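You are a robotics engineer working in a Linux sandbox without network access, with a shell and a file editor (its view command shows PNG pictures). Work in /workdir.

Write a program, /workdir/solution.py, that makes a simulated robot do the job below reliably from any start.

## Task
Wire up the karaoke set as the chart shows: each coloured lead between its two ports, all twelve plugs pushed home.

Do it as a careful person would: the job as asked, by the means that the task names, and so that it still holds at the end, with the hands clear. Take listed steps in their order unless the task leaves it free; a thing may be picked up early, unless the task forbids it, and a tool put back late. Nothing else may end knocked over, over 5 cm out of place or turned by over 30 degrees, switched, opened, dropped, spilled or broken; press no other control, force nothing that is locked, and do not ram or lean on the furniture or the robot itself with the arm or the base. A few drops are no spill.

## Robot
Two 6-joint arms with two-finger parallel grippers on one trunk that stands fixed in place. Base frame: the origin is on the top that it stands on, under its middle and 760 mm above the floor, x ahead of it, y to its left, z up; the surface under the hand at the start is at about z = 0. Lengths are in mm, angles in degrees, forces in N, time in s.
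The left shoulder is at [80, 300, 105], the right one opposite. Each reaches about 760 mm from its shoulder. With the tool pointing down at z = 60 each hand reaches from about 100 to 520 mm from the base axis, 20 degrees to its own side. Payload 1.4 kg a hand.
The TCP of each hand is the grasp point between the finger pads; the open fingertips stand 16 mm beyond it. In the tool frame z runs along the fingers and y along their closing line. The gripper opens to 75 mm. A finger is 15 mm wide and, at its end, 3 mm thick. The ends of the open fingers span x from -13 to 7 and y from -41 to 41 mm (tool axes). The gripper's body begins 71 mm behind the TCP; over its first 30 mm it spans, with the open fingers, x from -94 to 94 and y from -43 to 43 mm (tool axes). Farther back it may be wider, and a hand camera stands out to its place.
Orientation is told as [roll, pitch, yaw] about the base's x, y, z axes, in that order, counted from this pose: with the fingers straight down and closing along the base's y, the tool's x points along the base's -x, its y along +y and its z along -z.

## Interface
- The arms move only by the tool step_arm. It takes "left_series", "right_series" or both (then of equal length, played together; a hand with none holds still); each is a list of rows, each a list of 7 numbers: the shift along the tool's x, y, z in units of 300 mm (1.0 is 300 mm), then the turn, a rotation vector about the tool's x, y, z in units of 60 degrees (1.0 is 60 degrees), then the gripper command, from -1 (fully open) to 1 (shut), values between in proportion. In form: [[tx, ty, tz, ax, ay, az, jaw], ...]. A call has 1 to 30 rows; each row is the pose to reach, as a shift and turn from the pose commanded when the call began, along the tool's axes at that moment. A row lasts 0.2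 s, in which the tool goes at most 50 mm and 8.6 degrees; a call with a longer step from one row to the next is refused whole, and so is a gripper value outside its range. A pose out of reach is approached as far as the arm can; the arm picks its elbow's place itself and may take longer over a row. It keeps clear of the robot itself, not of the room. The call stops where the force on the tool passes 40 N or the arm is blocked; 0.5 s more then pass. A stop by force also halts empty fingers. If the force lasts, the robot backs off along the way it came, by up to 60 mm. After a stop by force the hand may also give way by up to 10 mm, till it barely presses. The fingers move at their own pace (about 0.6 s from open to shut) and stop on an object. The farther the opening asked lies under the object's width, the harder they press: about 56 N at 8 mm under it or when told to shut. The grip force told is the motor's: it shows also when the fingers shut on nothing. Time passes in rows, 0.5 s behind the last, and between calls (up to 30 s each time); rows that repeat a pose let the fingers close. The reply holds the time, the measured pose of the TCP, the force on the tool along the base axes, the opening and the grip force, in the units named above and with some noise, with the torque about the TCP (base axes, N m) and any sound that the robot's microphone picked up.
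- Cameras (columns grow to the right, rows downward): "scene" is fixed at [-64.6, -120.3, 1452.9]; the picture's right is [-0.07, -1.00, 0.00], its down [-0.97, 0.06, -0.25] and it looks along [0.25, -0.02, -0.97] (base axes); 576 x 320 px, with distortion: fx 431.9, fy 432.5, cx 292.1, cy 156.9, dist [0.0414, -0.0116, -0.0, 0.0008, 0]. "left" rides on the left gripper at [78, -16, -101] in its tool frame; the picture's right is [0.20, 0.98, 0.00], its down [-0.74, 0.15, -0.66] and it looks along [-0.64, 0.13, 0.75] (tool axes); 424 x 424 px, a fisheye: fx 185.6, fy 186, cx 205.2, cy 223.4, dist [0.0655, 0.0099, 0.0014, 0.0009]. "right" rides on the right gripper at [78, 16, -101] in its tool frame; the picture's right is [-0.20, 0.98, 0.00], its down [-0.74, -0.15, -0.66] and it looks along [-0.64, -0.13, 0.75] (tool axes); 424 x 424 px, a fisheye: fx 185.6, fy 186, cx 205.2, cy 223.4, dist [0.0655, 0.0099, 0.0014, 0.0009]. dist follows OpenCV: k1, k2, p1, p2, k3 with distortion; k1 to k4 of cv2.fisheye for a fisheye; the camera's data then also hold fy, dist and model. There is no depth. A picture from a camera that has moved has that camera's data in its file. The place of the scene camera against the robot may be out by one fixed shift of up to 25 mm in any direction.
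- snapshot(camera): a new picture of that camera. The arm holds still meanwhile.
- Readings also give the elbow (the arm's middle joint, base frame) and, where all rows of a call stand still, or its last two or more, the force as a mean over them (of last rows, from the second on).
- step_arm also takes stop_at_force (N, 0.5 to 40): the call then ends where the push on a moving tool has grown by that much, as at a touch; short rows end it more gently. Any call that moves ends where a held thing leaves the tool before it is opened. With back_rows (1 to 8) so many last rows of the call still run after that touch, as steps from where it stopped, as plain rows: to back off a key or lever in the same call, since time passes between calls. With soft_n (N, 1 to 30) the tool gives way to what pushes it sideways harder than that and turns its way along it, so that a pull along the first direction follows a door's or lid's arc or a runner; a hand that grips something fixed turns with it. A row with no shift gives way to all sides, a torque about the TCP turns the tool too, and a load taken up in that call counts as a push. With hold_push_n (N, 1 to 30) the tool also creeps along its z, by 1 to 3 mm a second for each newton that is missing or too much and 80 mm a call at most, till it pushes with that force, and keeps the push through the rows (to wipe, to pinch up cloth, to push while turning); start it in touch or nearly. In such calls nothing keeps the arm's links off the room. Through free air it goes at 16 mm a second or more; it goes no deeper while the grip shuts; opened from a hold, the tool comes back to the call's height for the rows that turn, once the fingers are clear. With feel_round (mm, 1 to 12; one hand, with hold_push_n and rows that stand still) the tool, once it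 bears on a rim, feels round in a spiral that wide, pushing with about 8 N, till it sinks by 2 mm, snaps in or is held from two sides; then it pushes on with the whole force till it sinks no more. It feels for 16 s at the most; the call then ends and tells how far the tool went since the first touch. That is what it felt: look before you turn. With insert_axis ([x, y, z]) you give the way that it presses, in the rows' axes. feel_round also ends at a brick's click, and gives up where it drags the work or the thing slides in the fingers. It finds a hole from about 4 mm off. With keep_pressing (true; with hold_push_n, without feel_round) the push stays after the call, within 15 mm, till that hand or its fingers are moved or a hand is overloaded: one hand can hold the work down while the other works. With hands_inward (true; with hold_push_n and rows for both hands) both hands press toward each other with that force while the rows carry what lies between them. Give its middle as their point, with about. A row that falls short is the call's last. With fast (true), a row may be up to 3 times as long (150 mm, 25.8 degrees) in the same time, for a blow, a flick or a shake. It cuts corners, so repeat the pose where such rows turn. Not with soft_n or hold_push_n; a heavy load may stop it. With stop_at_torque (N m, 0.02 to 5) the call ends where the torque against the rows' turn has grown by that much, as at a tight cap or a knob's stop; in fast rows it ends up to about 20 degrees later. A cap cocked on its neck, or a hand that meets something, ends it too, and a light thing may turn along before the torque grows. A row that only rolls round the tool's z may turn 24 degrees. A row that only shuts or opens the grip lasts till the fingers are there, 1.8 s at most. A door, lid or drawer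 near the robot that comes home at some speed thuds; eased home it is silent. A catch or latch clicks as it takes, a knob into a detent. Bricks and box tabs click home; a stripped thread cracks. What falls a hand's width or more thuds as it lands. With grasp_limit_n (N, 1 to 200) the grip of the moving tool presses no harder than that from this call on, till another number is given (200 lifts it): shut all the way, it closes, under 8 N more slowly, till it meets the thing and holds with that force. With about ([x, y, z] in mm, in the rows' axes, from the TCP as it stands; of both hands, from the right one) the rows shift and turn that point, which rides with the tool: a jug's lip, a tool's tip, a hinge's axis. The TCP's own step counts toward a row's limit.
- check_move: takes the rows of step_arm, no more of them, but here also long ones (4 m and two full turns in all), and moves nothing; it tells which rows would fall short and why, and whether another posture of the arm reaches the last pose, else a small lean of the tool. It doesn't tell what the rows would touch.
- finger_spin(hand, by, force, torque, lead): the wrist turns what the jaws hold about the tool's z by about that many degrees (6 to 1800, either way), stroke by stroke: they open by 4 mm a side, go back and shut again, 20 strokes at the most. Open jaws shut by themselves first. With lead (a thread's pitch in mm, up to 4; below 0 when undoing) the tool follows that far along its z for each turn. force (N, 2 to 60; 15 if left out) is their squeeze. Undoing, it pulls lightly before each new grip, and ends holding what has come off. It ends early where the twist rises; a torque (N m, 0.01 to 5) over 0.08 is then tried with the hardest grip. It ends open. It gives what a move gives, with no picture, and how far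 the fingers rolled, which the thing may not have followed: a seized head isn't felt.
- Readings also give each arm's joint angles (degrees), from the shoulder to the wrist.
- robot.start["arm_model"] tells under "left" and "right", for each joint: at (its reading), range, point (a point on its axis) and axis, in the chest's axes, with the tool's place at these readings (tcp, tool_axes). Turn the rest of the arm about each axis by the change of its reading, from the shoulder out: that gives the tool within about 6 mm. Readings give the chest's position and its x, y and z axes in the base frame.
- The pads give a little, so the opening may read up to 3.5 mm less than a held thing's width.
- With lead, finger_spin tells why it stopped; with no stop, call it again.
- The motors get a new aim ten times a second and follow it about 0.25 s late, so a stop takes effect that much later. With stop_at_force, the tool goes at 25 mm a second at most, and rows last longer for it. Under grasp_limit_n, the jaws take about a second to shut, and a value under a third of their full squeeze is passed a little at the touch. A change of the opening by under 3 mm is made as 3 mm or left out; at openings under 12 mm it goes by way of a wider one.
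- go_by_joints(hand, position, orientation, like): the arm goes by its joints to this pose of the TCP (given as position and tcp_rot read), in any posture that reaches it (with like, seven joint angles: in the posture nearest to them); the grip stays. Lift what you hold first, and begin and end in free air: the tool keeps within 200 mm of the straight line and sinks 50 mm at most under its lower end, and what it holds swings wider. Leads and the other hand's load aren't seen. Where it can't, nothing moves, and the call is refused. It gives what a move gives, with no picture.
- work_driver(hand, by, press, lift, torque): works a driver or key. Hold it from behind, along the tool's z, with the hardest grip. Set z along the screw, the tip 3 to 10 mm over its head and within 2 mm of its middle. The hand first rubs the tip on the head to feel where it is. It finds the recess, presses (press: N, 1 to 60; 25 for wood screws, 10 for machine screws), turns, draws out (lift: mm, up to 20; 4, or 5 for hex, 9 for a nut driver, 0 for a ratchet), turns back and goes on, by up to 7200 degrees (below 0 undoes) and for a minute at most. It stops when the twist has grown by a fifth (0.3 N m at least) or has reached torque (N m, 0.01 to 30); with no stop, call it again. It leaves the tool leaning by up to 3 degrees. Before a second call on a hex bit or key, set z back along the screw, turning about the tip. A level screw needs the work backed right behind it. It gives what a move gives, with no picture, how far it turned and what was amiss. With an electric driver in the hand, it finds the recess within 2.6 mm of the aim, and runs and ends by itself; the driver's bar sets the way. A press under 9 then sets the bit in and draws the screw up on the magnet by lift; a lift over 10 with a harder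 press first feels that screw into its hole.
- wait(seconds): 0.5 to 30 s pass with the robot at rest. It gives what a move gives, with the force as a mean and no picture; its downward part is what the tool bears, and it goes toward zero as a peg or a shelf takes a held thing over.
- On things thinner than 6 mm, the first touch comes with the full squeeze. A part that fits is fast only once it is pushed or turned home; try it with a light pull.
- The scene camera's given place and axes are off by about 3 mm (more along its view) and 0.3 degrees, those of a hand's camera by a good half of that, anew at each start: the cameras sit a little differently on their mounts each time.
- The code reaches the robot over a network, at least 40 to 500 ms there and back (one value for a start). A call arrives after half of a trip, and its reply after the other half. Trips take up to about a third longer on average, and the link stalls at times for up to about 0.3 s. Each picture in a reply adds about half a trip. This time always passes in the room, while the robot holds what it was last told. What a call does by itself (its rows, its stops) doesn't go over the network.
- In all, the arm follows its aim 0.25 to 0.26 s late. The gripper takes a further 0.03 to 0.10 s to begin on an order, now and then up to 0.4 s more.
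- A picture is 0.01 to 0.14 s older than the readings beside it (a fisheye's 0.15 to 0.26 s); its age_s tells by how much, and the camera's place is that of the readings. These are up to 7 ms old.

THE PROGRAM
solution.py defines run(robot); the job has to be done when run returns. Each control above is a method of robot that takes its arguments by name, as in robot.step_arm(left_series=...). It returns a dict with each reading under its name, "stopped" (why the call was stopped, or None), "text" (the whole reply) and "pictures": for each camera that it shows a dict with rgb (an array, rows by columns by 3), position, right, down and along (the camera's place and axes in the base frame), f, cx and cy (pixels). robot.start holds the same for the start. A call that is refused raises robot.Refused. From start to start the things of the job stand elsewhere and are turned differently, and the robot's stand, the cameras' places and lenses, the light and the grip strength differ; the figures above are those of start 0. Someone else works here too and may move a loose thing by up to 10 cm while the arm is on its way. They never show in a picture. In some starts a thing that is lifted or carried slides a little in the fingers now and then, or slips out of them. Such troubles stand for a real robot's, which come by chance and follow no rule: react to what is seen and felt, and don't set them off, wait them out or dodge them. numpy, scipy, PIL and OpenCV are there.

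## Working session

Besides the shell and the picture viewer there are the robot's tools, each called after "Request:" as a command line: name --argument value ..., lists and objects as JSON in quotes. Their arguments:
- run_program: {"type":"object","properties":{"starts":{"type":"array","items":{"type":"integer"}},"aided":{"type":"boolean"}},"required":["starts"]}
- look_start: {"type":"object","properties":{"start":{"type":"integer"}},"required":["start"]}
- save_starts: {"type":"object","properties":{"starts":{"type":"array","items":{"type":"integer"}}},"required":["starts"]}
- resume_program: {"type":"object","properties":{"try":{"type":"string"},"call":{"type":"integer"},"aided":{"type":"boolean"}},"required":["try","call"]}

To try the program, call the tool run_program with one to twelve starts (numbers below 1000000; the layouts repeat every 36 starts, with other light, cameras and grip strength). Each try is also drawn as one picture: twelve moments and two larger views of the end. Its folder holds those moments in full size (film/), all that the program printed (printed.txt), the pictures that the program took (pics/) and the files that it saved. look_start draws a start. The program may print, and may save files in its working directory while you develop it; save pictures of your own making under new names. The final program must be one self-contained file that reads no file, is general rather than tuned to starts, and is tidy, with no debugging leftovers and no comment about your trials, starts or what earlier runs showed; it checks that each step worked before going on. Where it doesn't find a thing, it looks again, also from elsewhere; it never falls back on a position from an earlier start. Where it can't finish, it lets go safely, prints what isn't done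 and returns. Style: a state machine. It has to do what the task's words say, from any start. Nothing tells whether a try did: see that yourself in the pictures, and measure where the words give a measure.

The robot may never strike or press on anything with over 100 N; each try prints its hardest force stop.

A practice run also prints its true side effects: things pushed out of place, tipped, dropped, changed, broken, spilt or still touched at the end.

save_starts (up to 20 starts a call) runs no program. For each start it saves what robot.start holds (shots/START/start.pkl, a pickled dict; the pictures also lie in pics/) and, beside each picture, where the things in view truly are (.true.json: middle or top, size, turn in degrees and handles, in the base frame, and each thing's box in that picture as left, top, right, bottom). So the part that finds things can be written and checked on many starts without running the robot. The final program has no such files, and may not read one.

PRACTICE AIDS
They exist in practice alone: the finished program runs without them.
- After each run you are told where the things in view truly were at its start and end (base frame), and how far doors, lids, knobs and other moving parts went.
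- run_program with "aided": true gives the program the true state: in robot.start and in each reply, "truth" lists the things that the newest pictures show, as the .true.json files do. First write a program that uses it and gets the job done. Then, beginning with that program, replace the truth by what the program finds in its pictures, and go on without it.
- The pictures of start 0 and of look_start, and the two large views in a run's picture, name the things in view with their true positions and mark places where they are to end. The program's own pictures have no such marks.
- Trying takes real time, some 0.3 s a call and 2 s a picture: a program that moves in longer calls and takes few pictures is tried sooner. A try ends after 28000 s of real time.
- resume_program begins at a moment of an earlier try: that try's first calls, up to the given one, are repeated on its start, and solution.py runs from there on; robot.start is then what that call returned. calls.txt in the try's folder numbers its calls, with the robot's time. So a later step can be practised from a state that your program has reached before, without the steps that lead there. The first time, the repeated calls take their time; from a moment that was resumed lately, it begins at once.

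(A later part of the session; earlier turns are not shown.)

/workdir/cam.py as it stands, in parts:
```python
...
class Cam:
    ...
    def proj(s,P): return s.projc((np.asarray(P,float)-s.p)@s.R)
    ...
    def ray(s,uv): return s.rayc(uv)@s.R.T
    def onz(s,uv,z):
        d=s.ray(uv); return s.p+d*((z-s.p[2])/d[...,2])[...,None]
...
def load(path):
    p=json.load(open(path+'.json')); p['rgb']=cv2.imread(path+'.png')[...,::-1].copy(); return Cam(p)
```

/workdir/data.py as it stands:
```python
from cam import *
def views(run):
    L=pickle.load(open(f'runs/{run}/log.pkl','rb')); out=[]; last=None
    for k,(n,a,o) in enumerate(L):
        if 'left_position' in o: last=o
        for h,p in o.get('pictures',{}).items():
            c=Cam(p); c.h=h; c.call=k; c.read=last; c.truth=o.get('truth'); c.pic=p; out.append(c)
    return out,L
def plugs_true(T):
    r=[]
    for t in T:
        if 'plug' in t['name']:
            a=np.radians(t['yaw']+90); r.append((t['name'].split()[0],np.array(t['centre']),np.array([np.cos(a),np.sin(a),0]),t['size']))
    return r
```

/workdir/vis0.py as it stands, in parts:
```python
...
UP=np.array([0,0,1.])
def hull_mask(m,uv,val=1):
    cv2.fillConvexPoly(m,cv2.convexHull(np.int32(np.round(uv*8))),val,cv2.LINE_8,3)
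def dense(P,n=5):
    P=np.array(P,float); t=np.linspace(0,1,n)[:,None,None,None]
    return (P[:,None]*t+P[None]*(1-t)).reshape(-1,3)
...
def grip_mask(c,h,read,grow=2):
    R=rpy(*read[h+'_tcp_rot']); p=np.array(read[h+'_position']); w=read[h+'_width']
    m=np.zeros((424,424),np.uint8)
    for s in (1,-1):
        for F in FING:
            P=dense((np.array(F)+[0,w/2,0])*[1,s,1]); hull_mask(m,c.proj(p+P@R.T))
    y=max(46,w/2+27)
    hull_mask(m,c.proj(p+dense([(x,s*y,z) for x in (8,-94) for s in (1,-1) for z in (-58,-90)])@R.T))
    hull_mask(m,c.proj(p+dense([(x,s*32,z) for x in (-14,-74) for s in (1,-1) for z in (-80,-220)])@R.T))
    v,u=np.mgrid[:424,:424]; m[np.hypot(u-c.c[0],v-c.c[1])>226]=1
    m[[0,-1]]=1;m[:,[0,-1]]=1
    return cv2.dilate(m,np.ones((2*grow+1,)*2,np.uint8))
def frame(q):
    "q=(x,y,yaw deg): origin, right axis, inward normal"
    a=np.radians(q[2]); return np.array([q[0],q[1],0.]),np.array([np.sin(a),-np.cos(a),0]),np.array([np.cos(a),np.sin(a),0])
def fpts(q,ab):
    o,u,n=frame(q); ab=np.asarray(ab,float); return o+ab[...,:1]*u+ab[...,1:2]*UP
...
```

View /workdir/v/a.png

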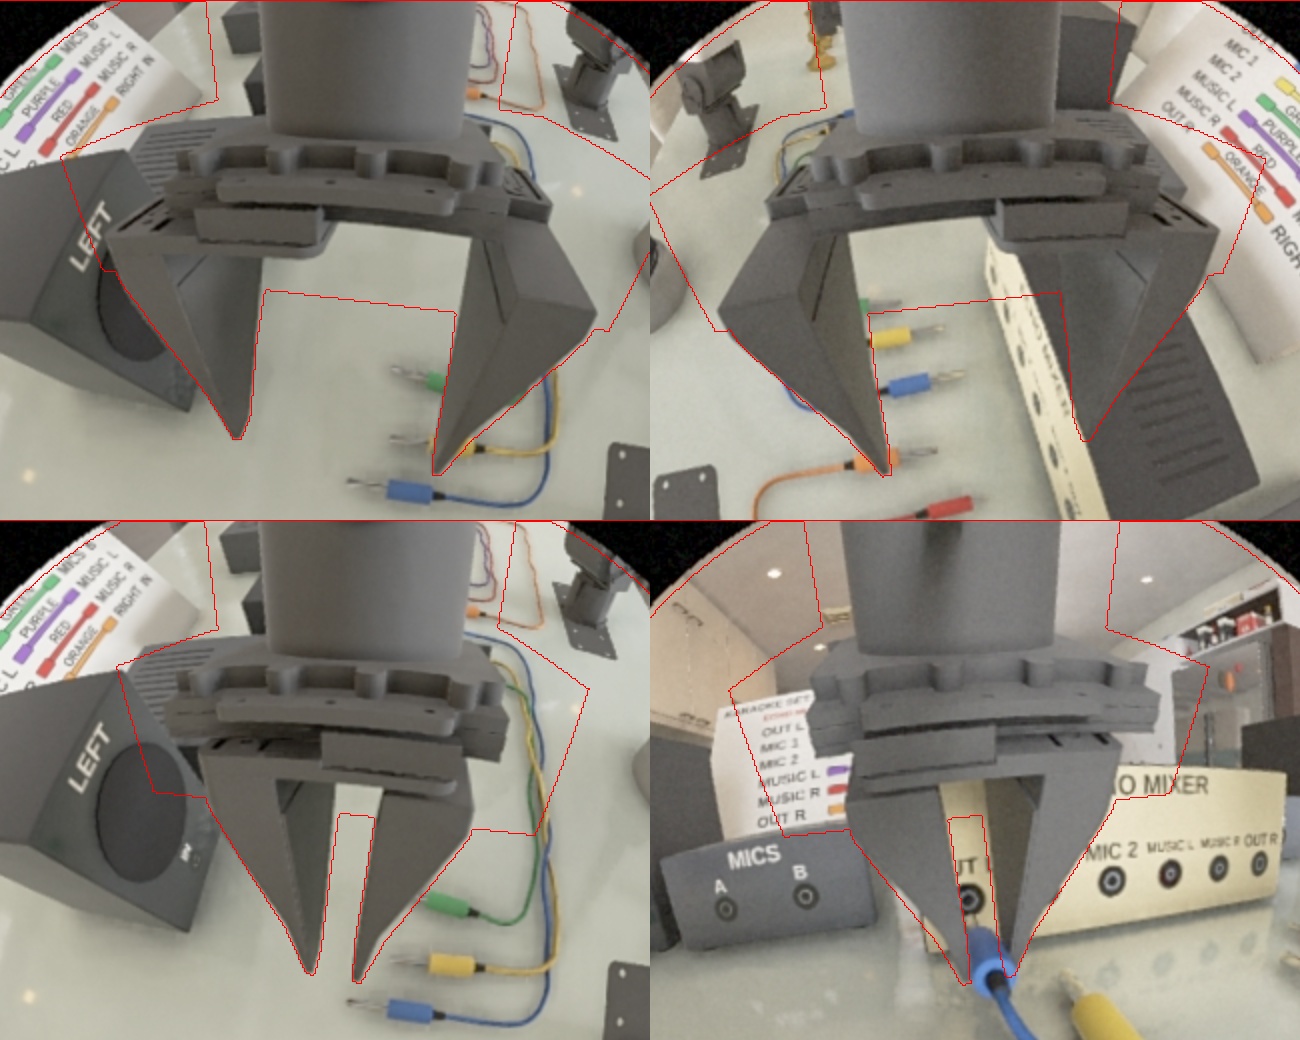

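```bash
cd /workdir; python3 - <<'E'
s=open('vis0.py').read()
s=s.replace("y=max(46,w/2+27)","y=max(38,w/2+20)").replace("for x in (8,-94) for s in (1,-1) for z in (-58,-90)","for x in (2,-94) for s in (1,-1) for z in (-65,-85)")
open('vis0.py','w').write(s)
E
cat > ba.py <<'E'
from vis0 import *
from scipy.optimize import least_squares
from scipy.sparse import lil_matrix
import copy
S=2
GEO={'spk':dict(W=110,H=170,ports=[0],z=24),'box':dict(W=150,H=70,ports=[-30,30],z=24),'mix':dict(W=250,H=90,ports=[-100,-60,-20,20,60,100],z=25)}
KIND={'left':'spk','right':'spk','mics':'box','music':'box','mixer':'mix'}
DEP={'spk':120,'box':130,'mix':100}
def colour_mask(c):
    h=cv2.cvtColor(c.rgb,cv2.COLOR_RGB2HSV); x=c.rgb.astype(int)
    return cv2.dilate(((h[...,1]>140)&(x.max(2)-x.min(2)>30)).astype(np.uint8),np.ones((5,5),np.uint8))
def box_mask(c,boxes,skip):
    m=np.zeros((424,424),np.uint8); o0,u0,n0=frame(boxes[skip])
    for k,q in boxes.items():
        o,u,n=frame(q)
        if k==skip or (o-o0)@n0>-3: continue
        g=GEO[KIND[k]]; P=dense([o+u*a*g['W']/2+n*d+UP*z for a in(-1,1) for d in (0,min(DEP[KIND[k]],-(o-o0)@n0)) for z in (0,g['H'])],9)
        hull_mask(m,c.proj(P))
    return cv2.dilate(m,np.ones((5,5),np.uint8))
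def rect(c,q,a0,a1,b0,b1,im,interp=cv2.INTER_CUBIC):
    a,b=np.meshgrid(np.arange(a0,a1+.01,1/S),np.arange(b0,b1+.01,1/S))
    uv=c.proj(fpts(q,np.stack([a,b],-1))).astype(np.float32)
    return cv2.remap(im,uv[...,0],uv[...,1],interp,borderMode=cv2.BORDER_REPLICATE)
def peak(r):
    j,i=np.unravel_index(np.argmax(r),r.shape)
    if not(0<j<r.shape[0]-1 and 0<i<r.shape[1]-1): return None
    f=lambda a,b,c:(a-c)/(2*(a-2*b+c))
    return i+f(*r[j,i-1:i+2]),j+f(*r[j-1:j+2,i]),r[j,i]
def ring_t(kind,blur):
    a=np.arange(-12,12.01,1/S); r=np.hypot(*np.meshgrid(a,a))
    base={'mix':1,'box':.35,'spk':.2}[kind]; t=np.where(r<9,.1,base); t=np.where((r>3.2)&(r<4.8),.5,t)
    return cv2.GaussianBlur(t.astype(np.float32),(0,0),blur*S)
def measure(c,name,boxes,rad):
    q=boxes[name]; k=KIND[name]; g=GEO[k]; o,u,n=frame(q); out=[]
    m=c.mask|box_mask(c,boxes,name)
    def good(ab):
        d=fpts(q,ab)-c.p; D=np.linalg.norm(d); return D<330 and d@n/D>.6 and d@c.R[:,2]/D>.5,D/186
    for i,a in enumerate(g['ports']):
        ok,px=good([a,g['z']]); e=12+rad
        if not ok or rect(c,q,a-11,a+11,g['z']-11,g['z']+11,m,0).any(): continue
        p=peak(cv2.matchTemplate(rect(c,q,a-e,a+e,g['z']-e,g['z']+e,c.g),ring_t(k,.7*px),cv2.TM_CCOEFF_NORMED))
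        if p and p[2]>.55: out.append((name,'p',i,c.proj(fpts(q,[a+p[0]/S-rad,g['z']+p[1]/S-rad])),p[2]))
    W,H=g['W']/2,g['H']
    segs=[('b',a) for a in np.arange(-W+12,W-8,20)]+[('t',a) for a in np.arange(-W+12,W-8,20)]+[(s,b) for s in 'lr' for b in np.arange(12,H-8,20)]
    for s,t in segs:
        ab={'b':(t,0),'t':(t,H),'l':(-W,t),'r':(W,t)}[s]; ok,px=good(ab); e=rad+3
        da,db=(7,e) if s in 'bt' else (e,7)
        if not ok or rect(c,q,ab[0]-da,ab[0]+da,ab[1]-db,ab[1]+db,m,0).any(): continue
        r=rect(c,q,ab[0]-da,ab[0]+da,ab[1]-db,ab[1]+db,c.g).mean(1 if s in 'bt' else 0)
        d=np.abs(np.gradient(cv2.GaussianBlur(r[None],(0,0),1.)[0])); i=np.argmax(d[3:-3])+3
        if i in (3,len(d)-4) or d[i]<2.5 : continue
        if d[np.abs(np.arange(len(d))-i)>5].max(initial=0)>.6*d[i]: continue
        x=(i+(d[i-1]-d[i+1])/(2*(d[i-1]-2*d[i]+d[i+1])))/S-e
        out.append((name,s,t,c.proj(fpts(q,(ab[0],ab[1]+x) if s in 'bt' else (ab[0]+x,ab[1]))),d[i]))
    return out
def moved(c,x):
    d=copy.copy(c); d.p=c.p+x[:3]; d.R=Rot.from_rotvec(np.radians(x[3:])).as_matrix()@c.R; return d
def resid(c,obs,boxes,G):
    r=[]
    for name,s,t,uv,sc in obs:
        q=boxes[name]; g=G[KIND[name]]
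        if s=='p': r+=list((c.proj(fpts(q,[g['ports'][t],g['z']]))-uv)/.2)
        else:
            ab=np.array({'b':(t,g.get('B',0)),'t':(t,g['H']),'l':(-g['W']/2,t),'r':(g['W']/2,t)}[s],float); e=np.array([1,0] if s in 'bt' else [0,1])
            a,b=c.proj(fpts(q,[ab,ab+e])); d=(b-a)/np.linalg.norm(b-a); r.append((d[0]*(a-uv)[1]-d[1]*(a-uv)[0])/.3)
    return r
def prep(run):
    V,L=views(run); V=[v for v in V if v.h!='scene'][2:]
    for c in V:
        c.g=c.rgb.astype(np.float32).mean(2); c.mask=grip_mask(c,c.h,c.read,2)|colour_mask(c); c.x=np.zeros(6)
    return V,L
def solve(V,boxes,free=False,extra=None):
    names=list(boxes); nb=3*len(names)
    def unpack(x):
        B={k:x[3*i:3*i+3] for i,k in enumerate(names)}; G=copy.deepcopy(GEO); y=x[nb:nb+12]
        if free:
            for i,k in enumerate(G):
                G[k]['W']+=y[4*i];G[k]['H']+=y[4*i+1];G[k]['z']+=y[4*i+2]
                if k=='box': G[k]['ports']=[p+np.sign(p)*y[4*i+3] for p in G[k]['ports']]
        return B,G,x[nb+12:].reshape(-1,6)
    def f(x,sp=False):
        B,G,X=unpack(x); r=[]; 
        for c,xx in zip(V,X):
            d=moved(c,xx); r.append(np.r_[resid(d,c.obs,B,G),extra(d,c) if extra else [],xx[:3]/6,xx[3:]/2.5])
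        if sp: return [len(a) for a in r]
        return np.r_[np.concatenate(r),x[nb:nb+12]/10]
    x0=np.r_[np.concatenate([boxes[k] for k in names]),np.zeros(12),np.concatenate([c.x for c in V])]
    n=f(x0,True); J=lil_matrix((sum(n)+12,len(x0))); J[:,:nb+12]=1; i=0
    for k,m in enumerate(n): J[i:i+m,nb+12+6*k:nb+18+6*k]=1; i+=m
    x=x0
    from scipy.optimize._numdiff import approx_derivative
    for it in range(6):
        r=f(x); A=approx_derivative(f,x,method='2-point',abs_step=1e-3,sparsity=J).toarray(); w=1/(1+(r/(2.5 if it>1 else 8))**2)
        x=x-np.linalg.solve(A.T@(A*w[:,None]),A.T@(w*r))
    B,G,X=unpack(x); r=f(x)
    for c,xx in zip(V,X): c.x=xx
    print('n',len(r),'median',np.median(abs(r)).round(2),'>3:',np.mean(abs(r)>3).round(3),{k:v.round(1) for k,v in B.items()})
    return B,G
if __name__=='__main__':
    V,L=prep('005_start18'); A=[v for v in views('005_start18')[0] if v.h!='scene']
    px=lambda u,v: np.array([(847-u+.5)/2-.5,(847-(v+250)+.5)/2-.5])
    def init(c,a,b):
        P=c.onz(px(*a),0);Q=c.onz(px(*b),0); m=(P+Q)/2; d=Q-P; return np.array([m[0],m[1],np.degrees(np.arctan2(d[0],-d[1]))])
    B={'left':init(A[4],(416,217),(549,236)),'mics':init(A[4],(581,259),(743,275)),'mixer':np.array([361,-196,0.]),'music':init(A[25],(956-848,312),(1158-848,251)),'right':init(A[25],(1191-848,228),(1325-848,196))}
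    print(B)
    for it,rad in enumerate((10,8,4,3,3)):
        for c in V: c.obs=sum([measure(moved(c,c.x),k,B,rad) for k in B],[])
        B,G=solve(V,B,it>1)
        if it>1: GEO.update(G); print(G)
    for c in V: print(c.h,len(c.obs),c.x.round(1))
    pickle.dump((B,GEO,[c.x for c in V]),open('ba18.pkl','wb'))
E
time python3 ba.py 2>&1 | sed 's/np.float64//g' | cut -c1-420
```

```text
{'left': array([450.67419187, 176.23901943,   2.17928164]), 'mics': array([431.29396114,  15.75747756,   0.84544664]), 'mixer': array([ 361., -196.,    0.]), 'music': array([ 461.97241883, -426.07848285,    4.38191779]), 'right': array([ 481.49658283, -593.45655812,   -6.7754336 ])}
n 817 median 0.48 >3: 0.12 {'left': array([440. , 184. ,  -1.3]), 'mics': array([4.249e+02, 2.920e+01, 1.000e-01]), 'mixer': array([ 3.583e+02, -1.998e+02,  1.000e-01]), 'music': array([ 454.6, -429.1,   -0.5]), 'right': array([ 460.9, -587. ,   -9.3])}
n 896 median 0.58 >3: 0.142 {'left': array([441. , 184.9,  -1.5]), 'mics': array([423.6,  29.8,  -0.7]), 'mixer': array([ 3.592e+02, -2.028e+02, -1.000e-01]), 'music': array([ 455.3, -431.6,   -0.9]), 'right': array([ 460.9, -589.4,   -9.8])}
n 901 median 0.33 >3: 0.03 {'left': array([438.5, 182.4,  -0.8]), 'mics': array([ 4.229e+02,  2.830e+01, -2.000e-01]), 'mixer': array([ 3.584e+02, -2.016e+02, -3.000e-01]), 'music': array([ 454.8, -426.4,   -0.6]), 'right': array([ 461. , -582.6,   -9.9])}
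{'spk': {'W': (108.63361437955994), 'H': (170.18838994151344), 'ports': [0], 'z': (25.315201582669125)}, 'box': {'W': (148.395187997807), 'H': (69.02466243617806), 'ports': [(-29.954594554951722), (29.954594554951722)], 'z': (25.335225185404674)}, 'mix': {'W': (247.2312605251387), 'H': (86.96284982845589), 'ports': [-100, -60, -20, 20, 60, 100], 'z': (24.96081720194863)}}
n 917 median 0.32 >3: 0.016 {'left': array([438.5, 182.7,  -0.7]), 'mics': array([ 4.232e+02,  2.840e+01, -1.000e-01]), 'mixer': array([ 3.585e+02, -2.014e+02, -3.000e-01]), 'music': array([ 455. , -426.1,   -0.6]), 'right': array([ 461.4, -582.2,  -10.1])}
{'spk': {'W': (108.29701813230837), 'H': (169.68271311254642), 'ports': [0], 'z': (25.280737524918017)}, 'box': {'W': (148.5758609618133), 'H': (68.9511564987373), 'ports': [(-30.050278808227592), (30.050278808227592)], 'z': (25.167201891324495)}, 'mix': {'W': (247.1128339501883), 'H': (86.9854533392346), 'ports': [-100, -60, -20, 20, 60, 100], 'z': (24.951016263883655)}}
n 917 median 0.32 >3: 0.015 {'left': array([438.4, 182.8,  -0.6]), 'mics': array([423.4,  28.6,  -0. ]), 'mixer': array([ 3.585e+02, -2.013e+02, -3.000e-01]), 'music': array([ 455.1, -426. ,   -0.5]), 'right': array([ 461.3, -582.1,  -10.1])}
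{'spk': {'W': (108.28216533153284), 'H': (169.3018300135601), 'ports': [0], 'z': (25.275235085105304)}, 'box': {'W': (148.65261533675906), 'H': (68.9202296832819), 'ports': [(-30.037634597837453), (30.037634597837453)], 'z': (25.1328044603372)}, 'mix': {'W': (247.1061690051918), 'H': (86.9806594321506), 'ports': [-100, -60, -20, 20, 60, 100], 'z': (24.950395605864568)}}
left 3 [ 0.   0.1  0.  -0.3  0.2  0.1]
right 17 [-1.6 -3.9 -5.1  1.2  0.6 -0.6]
left 21 [ 0.5 -3.3 -3.   0.6  0.9  1.3]
right 28 [ 0.5  0.3 -5.1 -0.4  0.7 -1.5]
left 20 [-0.2 -1.9 -6.5  0.3  0.2  1.1]
right 23 [ 0.1 -1.4 -6.4 -0.3  0.7 -1.2]
left 18 [-0.1 -1.7 -5.1  0.6  0.6  1.1]
right 21 [-0.5  1.  -4.7  0.3  1.1 -1.1]
left 17 [ 0.1 -2.4 -3.7  0.4  1.2  1. ]
right 33 [-2.2  2.3 -5.5  0.4  0.6 -1.2]
left 20 [ 1.4 -3.  -5.5  1.1  0.5  1.4]
right 21 [ 1.5 -1.5 -6.4 -0.3  0.5 -1.3]
left 18 [ 1.4 -3.1 -1.2  0.3  1.8  0.7]
right 27 [ 0.9 -1.1 -6.5 -0.7  0.4 -1.4]
left 11 [  0.4  51.7 -12.3  -5.1  -0.5  -5.8]
right 16 [-1.3  2.3 -4.8  1.5  0.3 -1.1]
left 16 [-0.5  1.5 -6.9  1.   0.1  0.8]
right 20 [-0.4  2.4 -4.7  1.6  0.5 -0.8]
left 27 [ 1.  -0.2 -8.1  1.6  0.1  1.2]
right 23 [-0.9  1.2 -4.3  1.7  0.6 -0.7]
left 26 [ 0.6 -1.4 -8.2  1.5  0.2  1.2]
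right 26 [ 0.3 -2.5 -3.3  2.5  1.   0.1]
left 28 [-2.  -1.8 -7.2  1.5  0.2  1. ]
right 22 [ 1.  -0.  -4.   2.3  0.5 -0.2]
left 27 [ -5.6   0.9 -15.4   2.5  -3.5   0.5]
right 18 [ 2.5  3.7 -6.4  2.2  0.4 -0.7]
left 19 [-2.1 -3.7 -9.6  2.  -0.5  1. ]
right 19 [ 4.1  1.7 -4.8  2.6  1.1 -0.5]
left 9 [ 1.9  1.5 -0.1 -1.1  1.7  0.5]
right 10 [-1.  26.8 -1.8  1.3  0.4 -0.2]
left 5 [ 1.   0.3 -0.9  1.5  0.3 -0.1]
right 1 [ 0.   0.3  0.   0.2 -0.   0.2]
left 5 [ 0.   1.7  0.1 -0.6 -0.1  1.4]
right 3 [-0.9  0.5 -0.6  1.2  0.8 -0.4]
real	0m29.920s
user	0m29.989s
sys	0m0.304s
```

```bash
cd /workdir; cat > tex.py <<'E'
from ba import *
SIZE={'spk':(55,170),'box':(75,70),'mix':(125,90)}
def average(sets):
    T={}
    for name,k in KIND.items():
        W,H=SIZE[k]; num=den=0
        for V,B in sets:
            q=B[name]; o,u,n=frame(q)
            for c0 in V:
                if sum(ob[0]==name for ob in c0.obs)<5 or np.abs(c0.x[:3]).max()>12: continue
                c=moved(c0,c0.x); m=c.mask|box_mask(c,B,name)
                a,b=np.meshgrid(np.arange(-W-6,W+6.01,1/S),np.arange(-6,H+6.01,1/S)); d=fpts(q,np.stack([a,b],-1))-c.p; D=np.linalg.norm(d,axis=-1)
                ok=(rect(c,q,-W-6,W+6,-6,H+6,m,0)==0); g=rect(c,q,-W-6,W+6,-6,H+6,c.g)
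                ins=ok&(abs(a)<W-3)&(b>3)&(b<H-3)
                if ins.mean()<.2: continue
                g=g/np.percentile(g[ins],60 if k!='spk' else 75)
                w=cv2.GaussianBlur(cv2.erode(np.float32(ok),np.ones((7,7))),(0,0),2)*ok*(np.clip(d@n/D,0,1)*150/D)**6
                num=num+w*g; den=den+w
        T[name]=(num/(den+1e-9)).astype(np.float32)
    return T
def show(T):
    f=lambda k,g: cv2.resize(np.uint8(np.clip(T[k][::-1]*g,0,255)),None,fx=1.6,fy=1.6,interpolation=cv2.INTER_CUBIC)
    out=np.zeros((600,1720),np.uint8)
    for k,g,y,x in (('left',70,0,0),('right',70,0,400),('mixer',200,0,820),('mics',90,335,800),('music',90,335,1250)):
        im=f(k,g)[:600-y,:1720-x]
        if k in('mics','music'): im=im[:,40:480]
        out[y:y+im.shape[0],x:x+im.shape[1]]=im
    cv2.imwrite('v/a.png',out)
if __name__=='__main__':
    V,L=prep('005_start18'); B,G,X=pickle.load(open('ba18.pkl','rb')); GEO.update(G)
    for c,x in zip(V,X): c.x=x; c.obs=sum([measure(moved(c,c.x),k,B,3) for k in B],[])
    T=average([(V,B)]); pickle.dump(T,open('tex.pkl','wb')); show(T)
E
python3 tex.py
```

```text
(no output)
```

View /workdir/v/a.png

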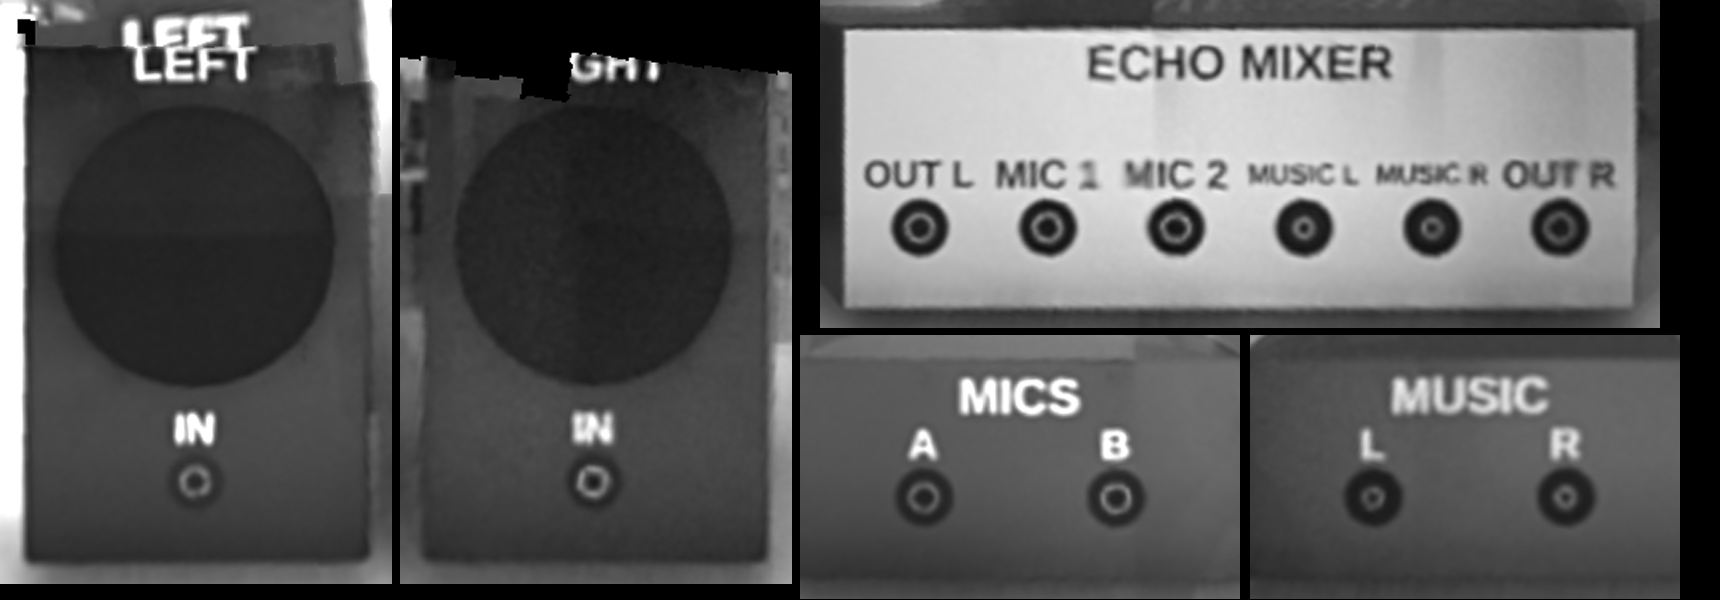

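```bash
cd /workdir; mkdir -p src; cat > fitfont.py <<'E'
import numpy as np, cv2, pickle
from scipy.optimize import minimize
GLYPHS = {
    ' ': (28, []),
    '1': (56, [[11, 52, 30, 65, 30, 5], [12, 5, 47, 5]]),
    '2': (56, [[10, 54, 18, 64, 37, 64, 44, 55, 42, 43, 10, 12, 10, 5, 46, 5]]),
    'A': (72, [[9, 0, 33, 69, 39, 69, 63, 0], [20, 23, 52, 23]]),
    'B': (72, [[46, 36, 61, 28, 61, 13, 48, 6, 14, 6, 14, 63, 46, 63, 57, 57, 57, 44, 46, 36, 14, 36]]),
    'C': (72, [[60, 52, 51, 62, 30, 64, 15, 54, 11, 35, 15, 15, 30, 5, 51, 6, 62, 18]]),
    'E': (67, [[58, 6, 14, 6, 14, 63, 56, 63], [14, 35, 53, 35]]),
    'F': (61, [[14, 0, 14, 63, 52, 63], [14, 32, 51, 32]]),
    'G': (78, [[62, 53, 53, 63, 30, 64, 15, 54, 11, 35, 15, 15, 30, 5, 52, 5, 66, 13, 66, 31, 45, 31]]),
    'H': (72, [[14, 0, 14, 69], [58, 0, 58, 69], [14, 35, 58, 35]]),
    'I': (28, [[14, 0, 14, 69]]),
    'L': (61, [[14, 69, 14, 6, 53, 6]]),
    'M': (83, [[13, 0, 13, 69, 19, 69, 42, 2, 64, 69, 70, 69, 70, 0]]),
    'N': (72, [[13, 0, 13, 69, 17, 69, 55, 0, 59, 0, 59, 69]]),
    'O': (78, [[48, 64, 30, 64, 15, 54, 11, 35, 15, 15, 30, 5, 48, 5, 63, 15, 67, 35, 63, 54, 48, 64]]),
    'R': (72, [[14, 0, 14, 63, 48, 63, 60, 56, 60, 40, 48, 32, 14, 32], [42, 32, 62, 0]]),
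    'S': (67, [[54, 54, 46, 64, 22, 64, 13, 55, 15, 43, 52, 28, 56, 16, 46, 5, 20, 5, 10, 16]]),
    'T': (61, [[7, 63, 54, 63], [30, 63, 30, 0]]),
    'U': (72, [[13, 69, 13, 20, 22, 6, 48, 6, 58, 20, 58, 69]]),
    'X': (67, [[9, 0, 57, 69], [58, 0, 10, 69]]),
}
def word(text):
    W=sum(GLYPHS[c][0] for c in text); im=np.zeros((70,W),np.uint8); x=0
    for c in text:
        cv2.polylines(im,[np.int32(s).reshape(-1,2)+[x,0] for s in GLYPHS[c][1]],False,255,13); x+=GLYPHS[c][0]
    return np.pad(im,60).astype(np.float32)/255
if __name__=='__main__':
  T=pickle.load(open('tex.pkl','rb')); SIZE={'left':55,'right':55,'mics':75,'music':75,'mixer':125}
  L={'mixer':[('ECHO MIXER',0,71,11),('OUT L',-100,38,8),('MIC 1',-60,38,8),('MIC 2',-20,38,8),('MUSIC L',20,39,5.7),('MUSIC R',60,39,5.7),('OUT R',100,38,8)],
   'mics':[('MICS',0,52,11),('A',-30,37,9),('B',30,37,9)],'music':[('MUSIC',0,52,11),('L',-30,37,9),('R',30,37,9)],'left':[('IN',0,37,9),('LEFT',0,151,11)],'right':[('IN',0,37,9)]}
  for k,ls in L.items():
    t=T[k]; a,b=np.meshgrid(np.arange(t.shape[1])/2-6-SIZE[k],np.arange(t.shape[0])/2-6)
    for text,a0,b0,h in ls:
        w=word(text); W=w.shape[1]-120; m=(abs(a-a0)<W*h/69/2+2)&(b>b0-2)&(b<b0+h+2); wb=cv2.GaussianBlur(w,(0,0),.7*69/h)
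        def f(x):
            s=69/x[2]; r=cv2.remap(wb,np.float32(((a[m]-x[0])*s+60+W/2)[None]),np.float32(((b[m]-x[1])*s+60+34.5)[None]),cv2.INTER_LINEAR)[0]
            return -abs(np.corrcoef(r,t[m])[0,1])
        r=min((minimize(f,[a0,b0+h/2,h*s],method='Nelder-Mead',options=dict(initial_simplex=np.array([a0,b0+h/2,h*s])+np.vstack([np.zeros(3),np.eye(3)*.5]))) for s in (.93,1,1.07)),key=lambda r:r.fun); print(k,text,r.x.round(2),round(-r.fun,3))
  for k,a0 in (('mixer',-60),('mixer',20),('mixer',60),('mics',-30),('mics',30),('music',30),('left',0),('right',0)):
    t=T[k]; a,b=np.meshgrid(np.arange(t.shape[1])/2-6-SIZE[k],np.arange(t.shape[0])/2-6); r=np.hypot(a-a0,b-25.1)
    print(k,a0,np.round([t[abs(r-x)<.3].mean() for x in np.arange(0,11.1,.5)],2).tolist())
  t=T['left']; a,b=np.meshgrid(np.arange(t.shape[1])/2-61,np.arange(t.shape[0])/2-6)
  def f(x):
    r=np.hypot(a-x[0],b-x[1]); m=abs(np.hypot(a,b-99)-43.5)<4; return -np.corrcoef(np.tanh(r[m]-x[2]),t[m])[0,1]
  print(minimize(f,[0.1,99,43.5],method='Nelder-Mead').x)
E
python3 fitfont.py | sed 's/0000000[0-9]*//g; s/\([0-9]\.[0-9][0-9]\)[0-9]\{6,\}/\1/g'
```

```text
mixer ECHO MIXER [-0.26 76.67 10.48] 0.952
mixer OUT L [-100.36   41.81    8.01] 0.986
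mixer MIC 1 [-60.11  41.76   8.54] 0.965
mixer MIC 2 [-20.07  41.76   8.55] 0.954
mixer MUSIC L [19.85 41.74  5.87] 0.962
mixer MUSIC R [59.98 41.78  5.73] 0.932
mixer OUT R [99.72 41.64  7.84] 0.934
mics MICS [-0.13 57.07 10.55] 0.976
mics A [-30.24  42.02   8.91] 0.992
mics B [29.65 41.87  8.88] 0.986
music MUSIC [-0.1  57.43 10.58] 0.951
music L [-30.32  42.15   9.13] 0.969
music R [29.73 42.21  9.3 ] 0.974
left IN [-0.43 42.36  8.78] 0.983
left LEFT [ -0.48 156.77  10.77] 0.755
right IN [-0.98 42.48  8.82] 0.951
mixer -60 [0.14, 0.12, 0.12, 0.12, 0.17, 0.27, 0.4, 0.51, 0.56, 0.5, 0.37, 0.23, 0.17, 0.12, 0.11, 0.15, 0.25, 0.43, 0.64, 0.85, 0.99, 1.03, 1.03]
mixer 20 [0.15, 0.20, 0.28, 0.40, 0.50, 0.54, 0.47, 0.38, 0.28, 0.20, 0.17, 0.15, 0.15, 0.14, 0.14, 0.17, 0.27, 0.43, 0.64, 0.83, 0.98, 1.03, 1.04]
mixer 60 [0.18, 0.21, 0.27, 0.34, 0.43, 0.46, 0.41, 0.34, 0.25, 0.18, 0.15, 0.15, 0.14, 0.11, 0.11, 0.15, 0.25, 0.38, 0.57, 0.75, 0.88, 0.94, 0.95]
mics -30 [0.38, 0.4, 0.4, 0.41, 0.49, 0.62, 0.79, 0.93, 0.99, 0.89, 0.74, 0.57, 0.47, 0.43, 0.43, 0.44, 0.49, 0.56, 0.64, 0.75, 0.82, 0.87, 0.88]
mics 30 [0.41, 0.40, 0.40, 0.43, 0.52, 0.70, 0.93, 1.16, 1.27, 1.13, 0.86, 0.62, 0.5, 0.46, 0.44, 0.47, 0.52, 0.62, 0.75, 0.87, 0.97, 1.01, 1.03]
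music 30 [0.55, 0.62, 0.73, 0.86, 0.97, 0.99, 0.91, 0.79, 0.64, 0.50, 0.41, 0.37, 0.36, 0.36, 0.37, 0.40, 0.46, 0.56, 0.68, 0.81, 0.89, 0.97, 1.0]
left 0 [0.60, 0.62, 0.67, 0.74, 0.87, 1.11, 1.29, 1.42, 1.46, 1.34, 1.14, 0.95, 0.81, 0.74, 0.72, 0.73, 0.75, 0.80, 0.85, 0.88, 0.93, 0.93, 0.94]
right 0 [0.44, 0.50, 0.62, 0.75, 0.97, 1.23, 1.39, 1.50, 1.52, 1.45, 1.29, 1.07, 0.86, 0.70, 0.63, 0.63, 0.67, 0.73, 0.79, 0.83, 0.88, 0.92, 0.93]
[ -1.11 100.07  44.84]
```

```bash
cd /workdir; cat > col.py <<'E'
from data import *
from collections import defaultdict
D=defaultdict(list); ims=[]
def hsv(x):
    return cv2.cvtColor(np.float32(x).reshape(-1,1,3)/255,cv2.COLOR_RGB2HSV).reshape(-1,3)
def add(c):
    x=c.rgb.astype(np.float32); H=cv2.cvtColor(x/255,cv2.COLOR_RGB2HSV)
    v,u=np.mgrid[:424,:424]; P=c.onz(np.stack([u,v],-1),7); d=c.ray(np.stack([u,v],-1))
    ok=(d[...,2]<-.3)&(P[...,0]>130)&(P[...,0]<345)&(np.hypot(u-205,v-223)<215)&(v<170)
    t=ok&(H[...,1]<.3)&(H[...,2]>.25)
    if t.sum()<500: return
    w=np.median(x[t],0); y=x/w*np.array([140,143,128.]); H=cv2.cvtColor(np.float32(y/255),cv2.COLOR_RGB2HSV)
    m=np.uint8(ok&(H[...,1]>.35)&(H[...,2]>.12)); m=cv2.erode(m,np.ones((6,6),np.uint8))
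    n,lab,st,cen=cv2.connectedComponentsWithStats(m)
    for i in range(1,n):
        if st[i,4]<12: continue
        h=hsv(np.median(y[lab==i],0))[0]; p=c.onz(cen[i],7); name='other'
        best=min(((np.linalg.norm(q[:2]-p[:2]),n) for n,q,_,_ in T))
        if best[0]<22: name=best[1]
        elif p[1]<0 or (p[1]<160): name='orange?'
        D[name].append(h)
for s in range(36):
    T=plugs_true(json.load(open(f'shots/{s}/pics/000_left.true.json'))['things'])
    for h in ('left','right'): add(load(f'shots/{s}/pics/000_{h}'))
for r in ('005_start9','005_start18','005_start25'):
    V,L=views(r); T=plugs_true(L[0][2]['truth'])
    for c in V[3:]:
        if c.h!='scene': add(c)
for k,v in D.items():
    v=np.array(v); v[v[:,0]>340,0]-=360; print(k,len(v),*[np.percentile(v[:,i],[0,3,50,97,100]).round(2) for i in range(3)])
E
python3 col.py
```

```text
blue 82 [218.53 218.66 219.76 220.98 221.16] [0.6  0.62 0.66 0.69 0.7 ] [0.37 0.38 0.43 0.51 0.51]
yellow 80 [41.91 42.66 45.25 50.28 50.45] [0.69 0.7  0.73 0.76 0.77] [0.56 0.61 0.65 0.71 0.73]
green 93 [123.06 123.54 126.63 129.62 130.17] [0.47 0.49 0.53 0.56 0.56] [0.33 0.34 0.38 0.44 0.46]
other 114 [ 24.22  36.68  41.73 219.69 221.44] [0.48 0.51 0.67 0.74 0.98] [0.16 0.26 0.41 0.65 0.68]
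purple 82 [270.43 270.69 275.34 278.38 279.9 ] [0.47 0.49 0.53 0.56 0.56] [0.34 0.34 0.4  0.45 0.46]
red 81 [  2.28   2.66   3.41   4.69 275.35] [0.51 0.72 0.76 0.79 0.81] [0.35 0.42 0.51 0.55 0.56]
orange? 116 [  2.44   2.9   24.28 277.72 331.52] [0.48 0.5  0.76 0.8  0.82] [0.25 0.35 0.59 0.7  0.74]
```

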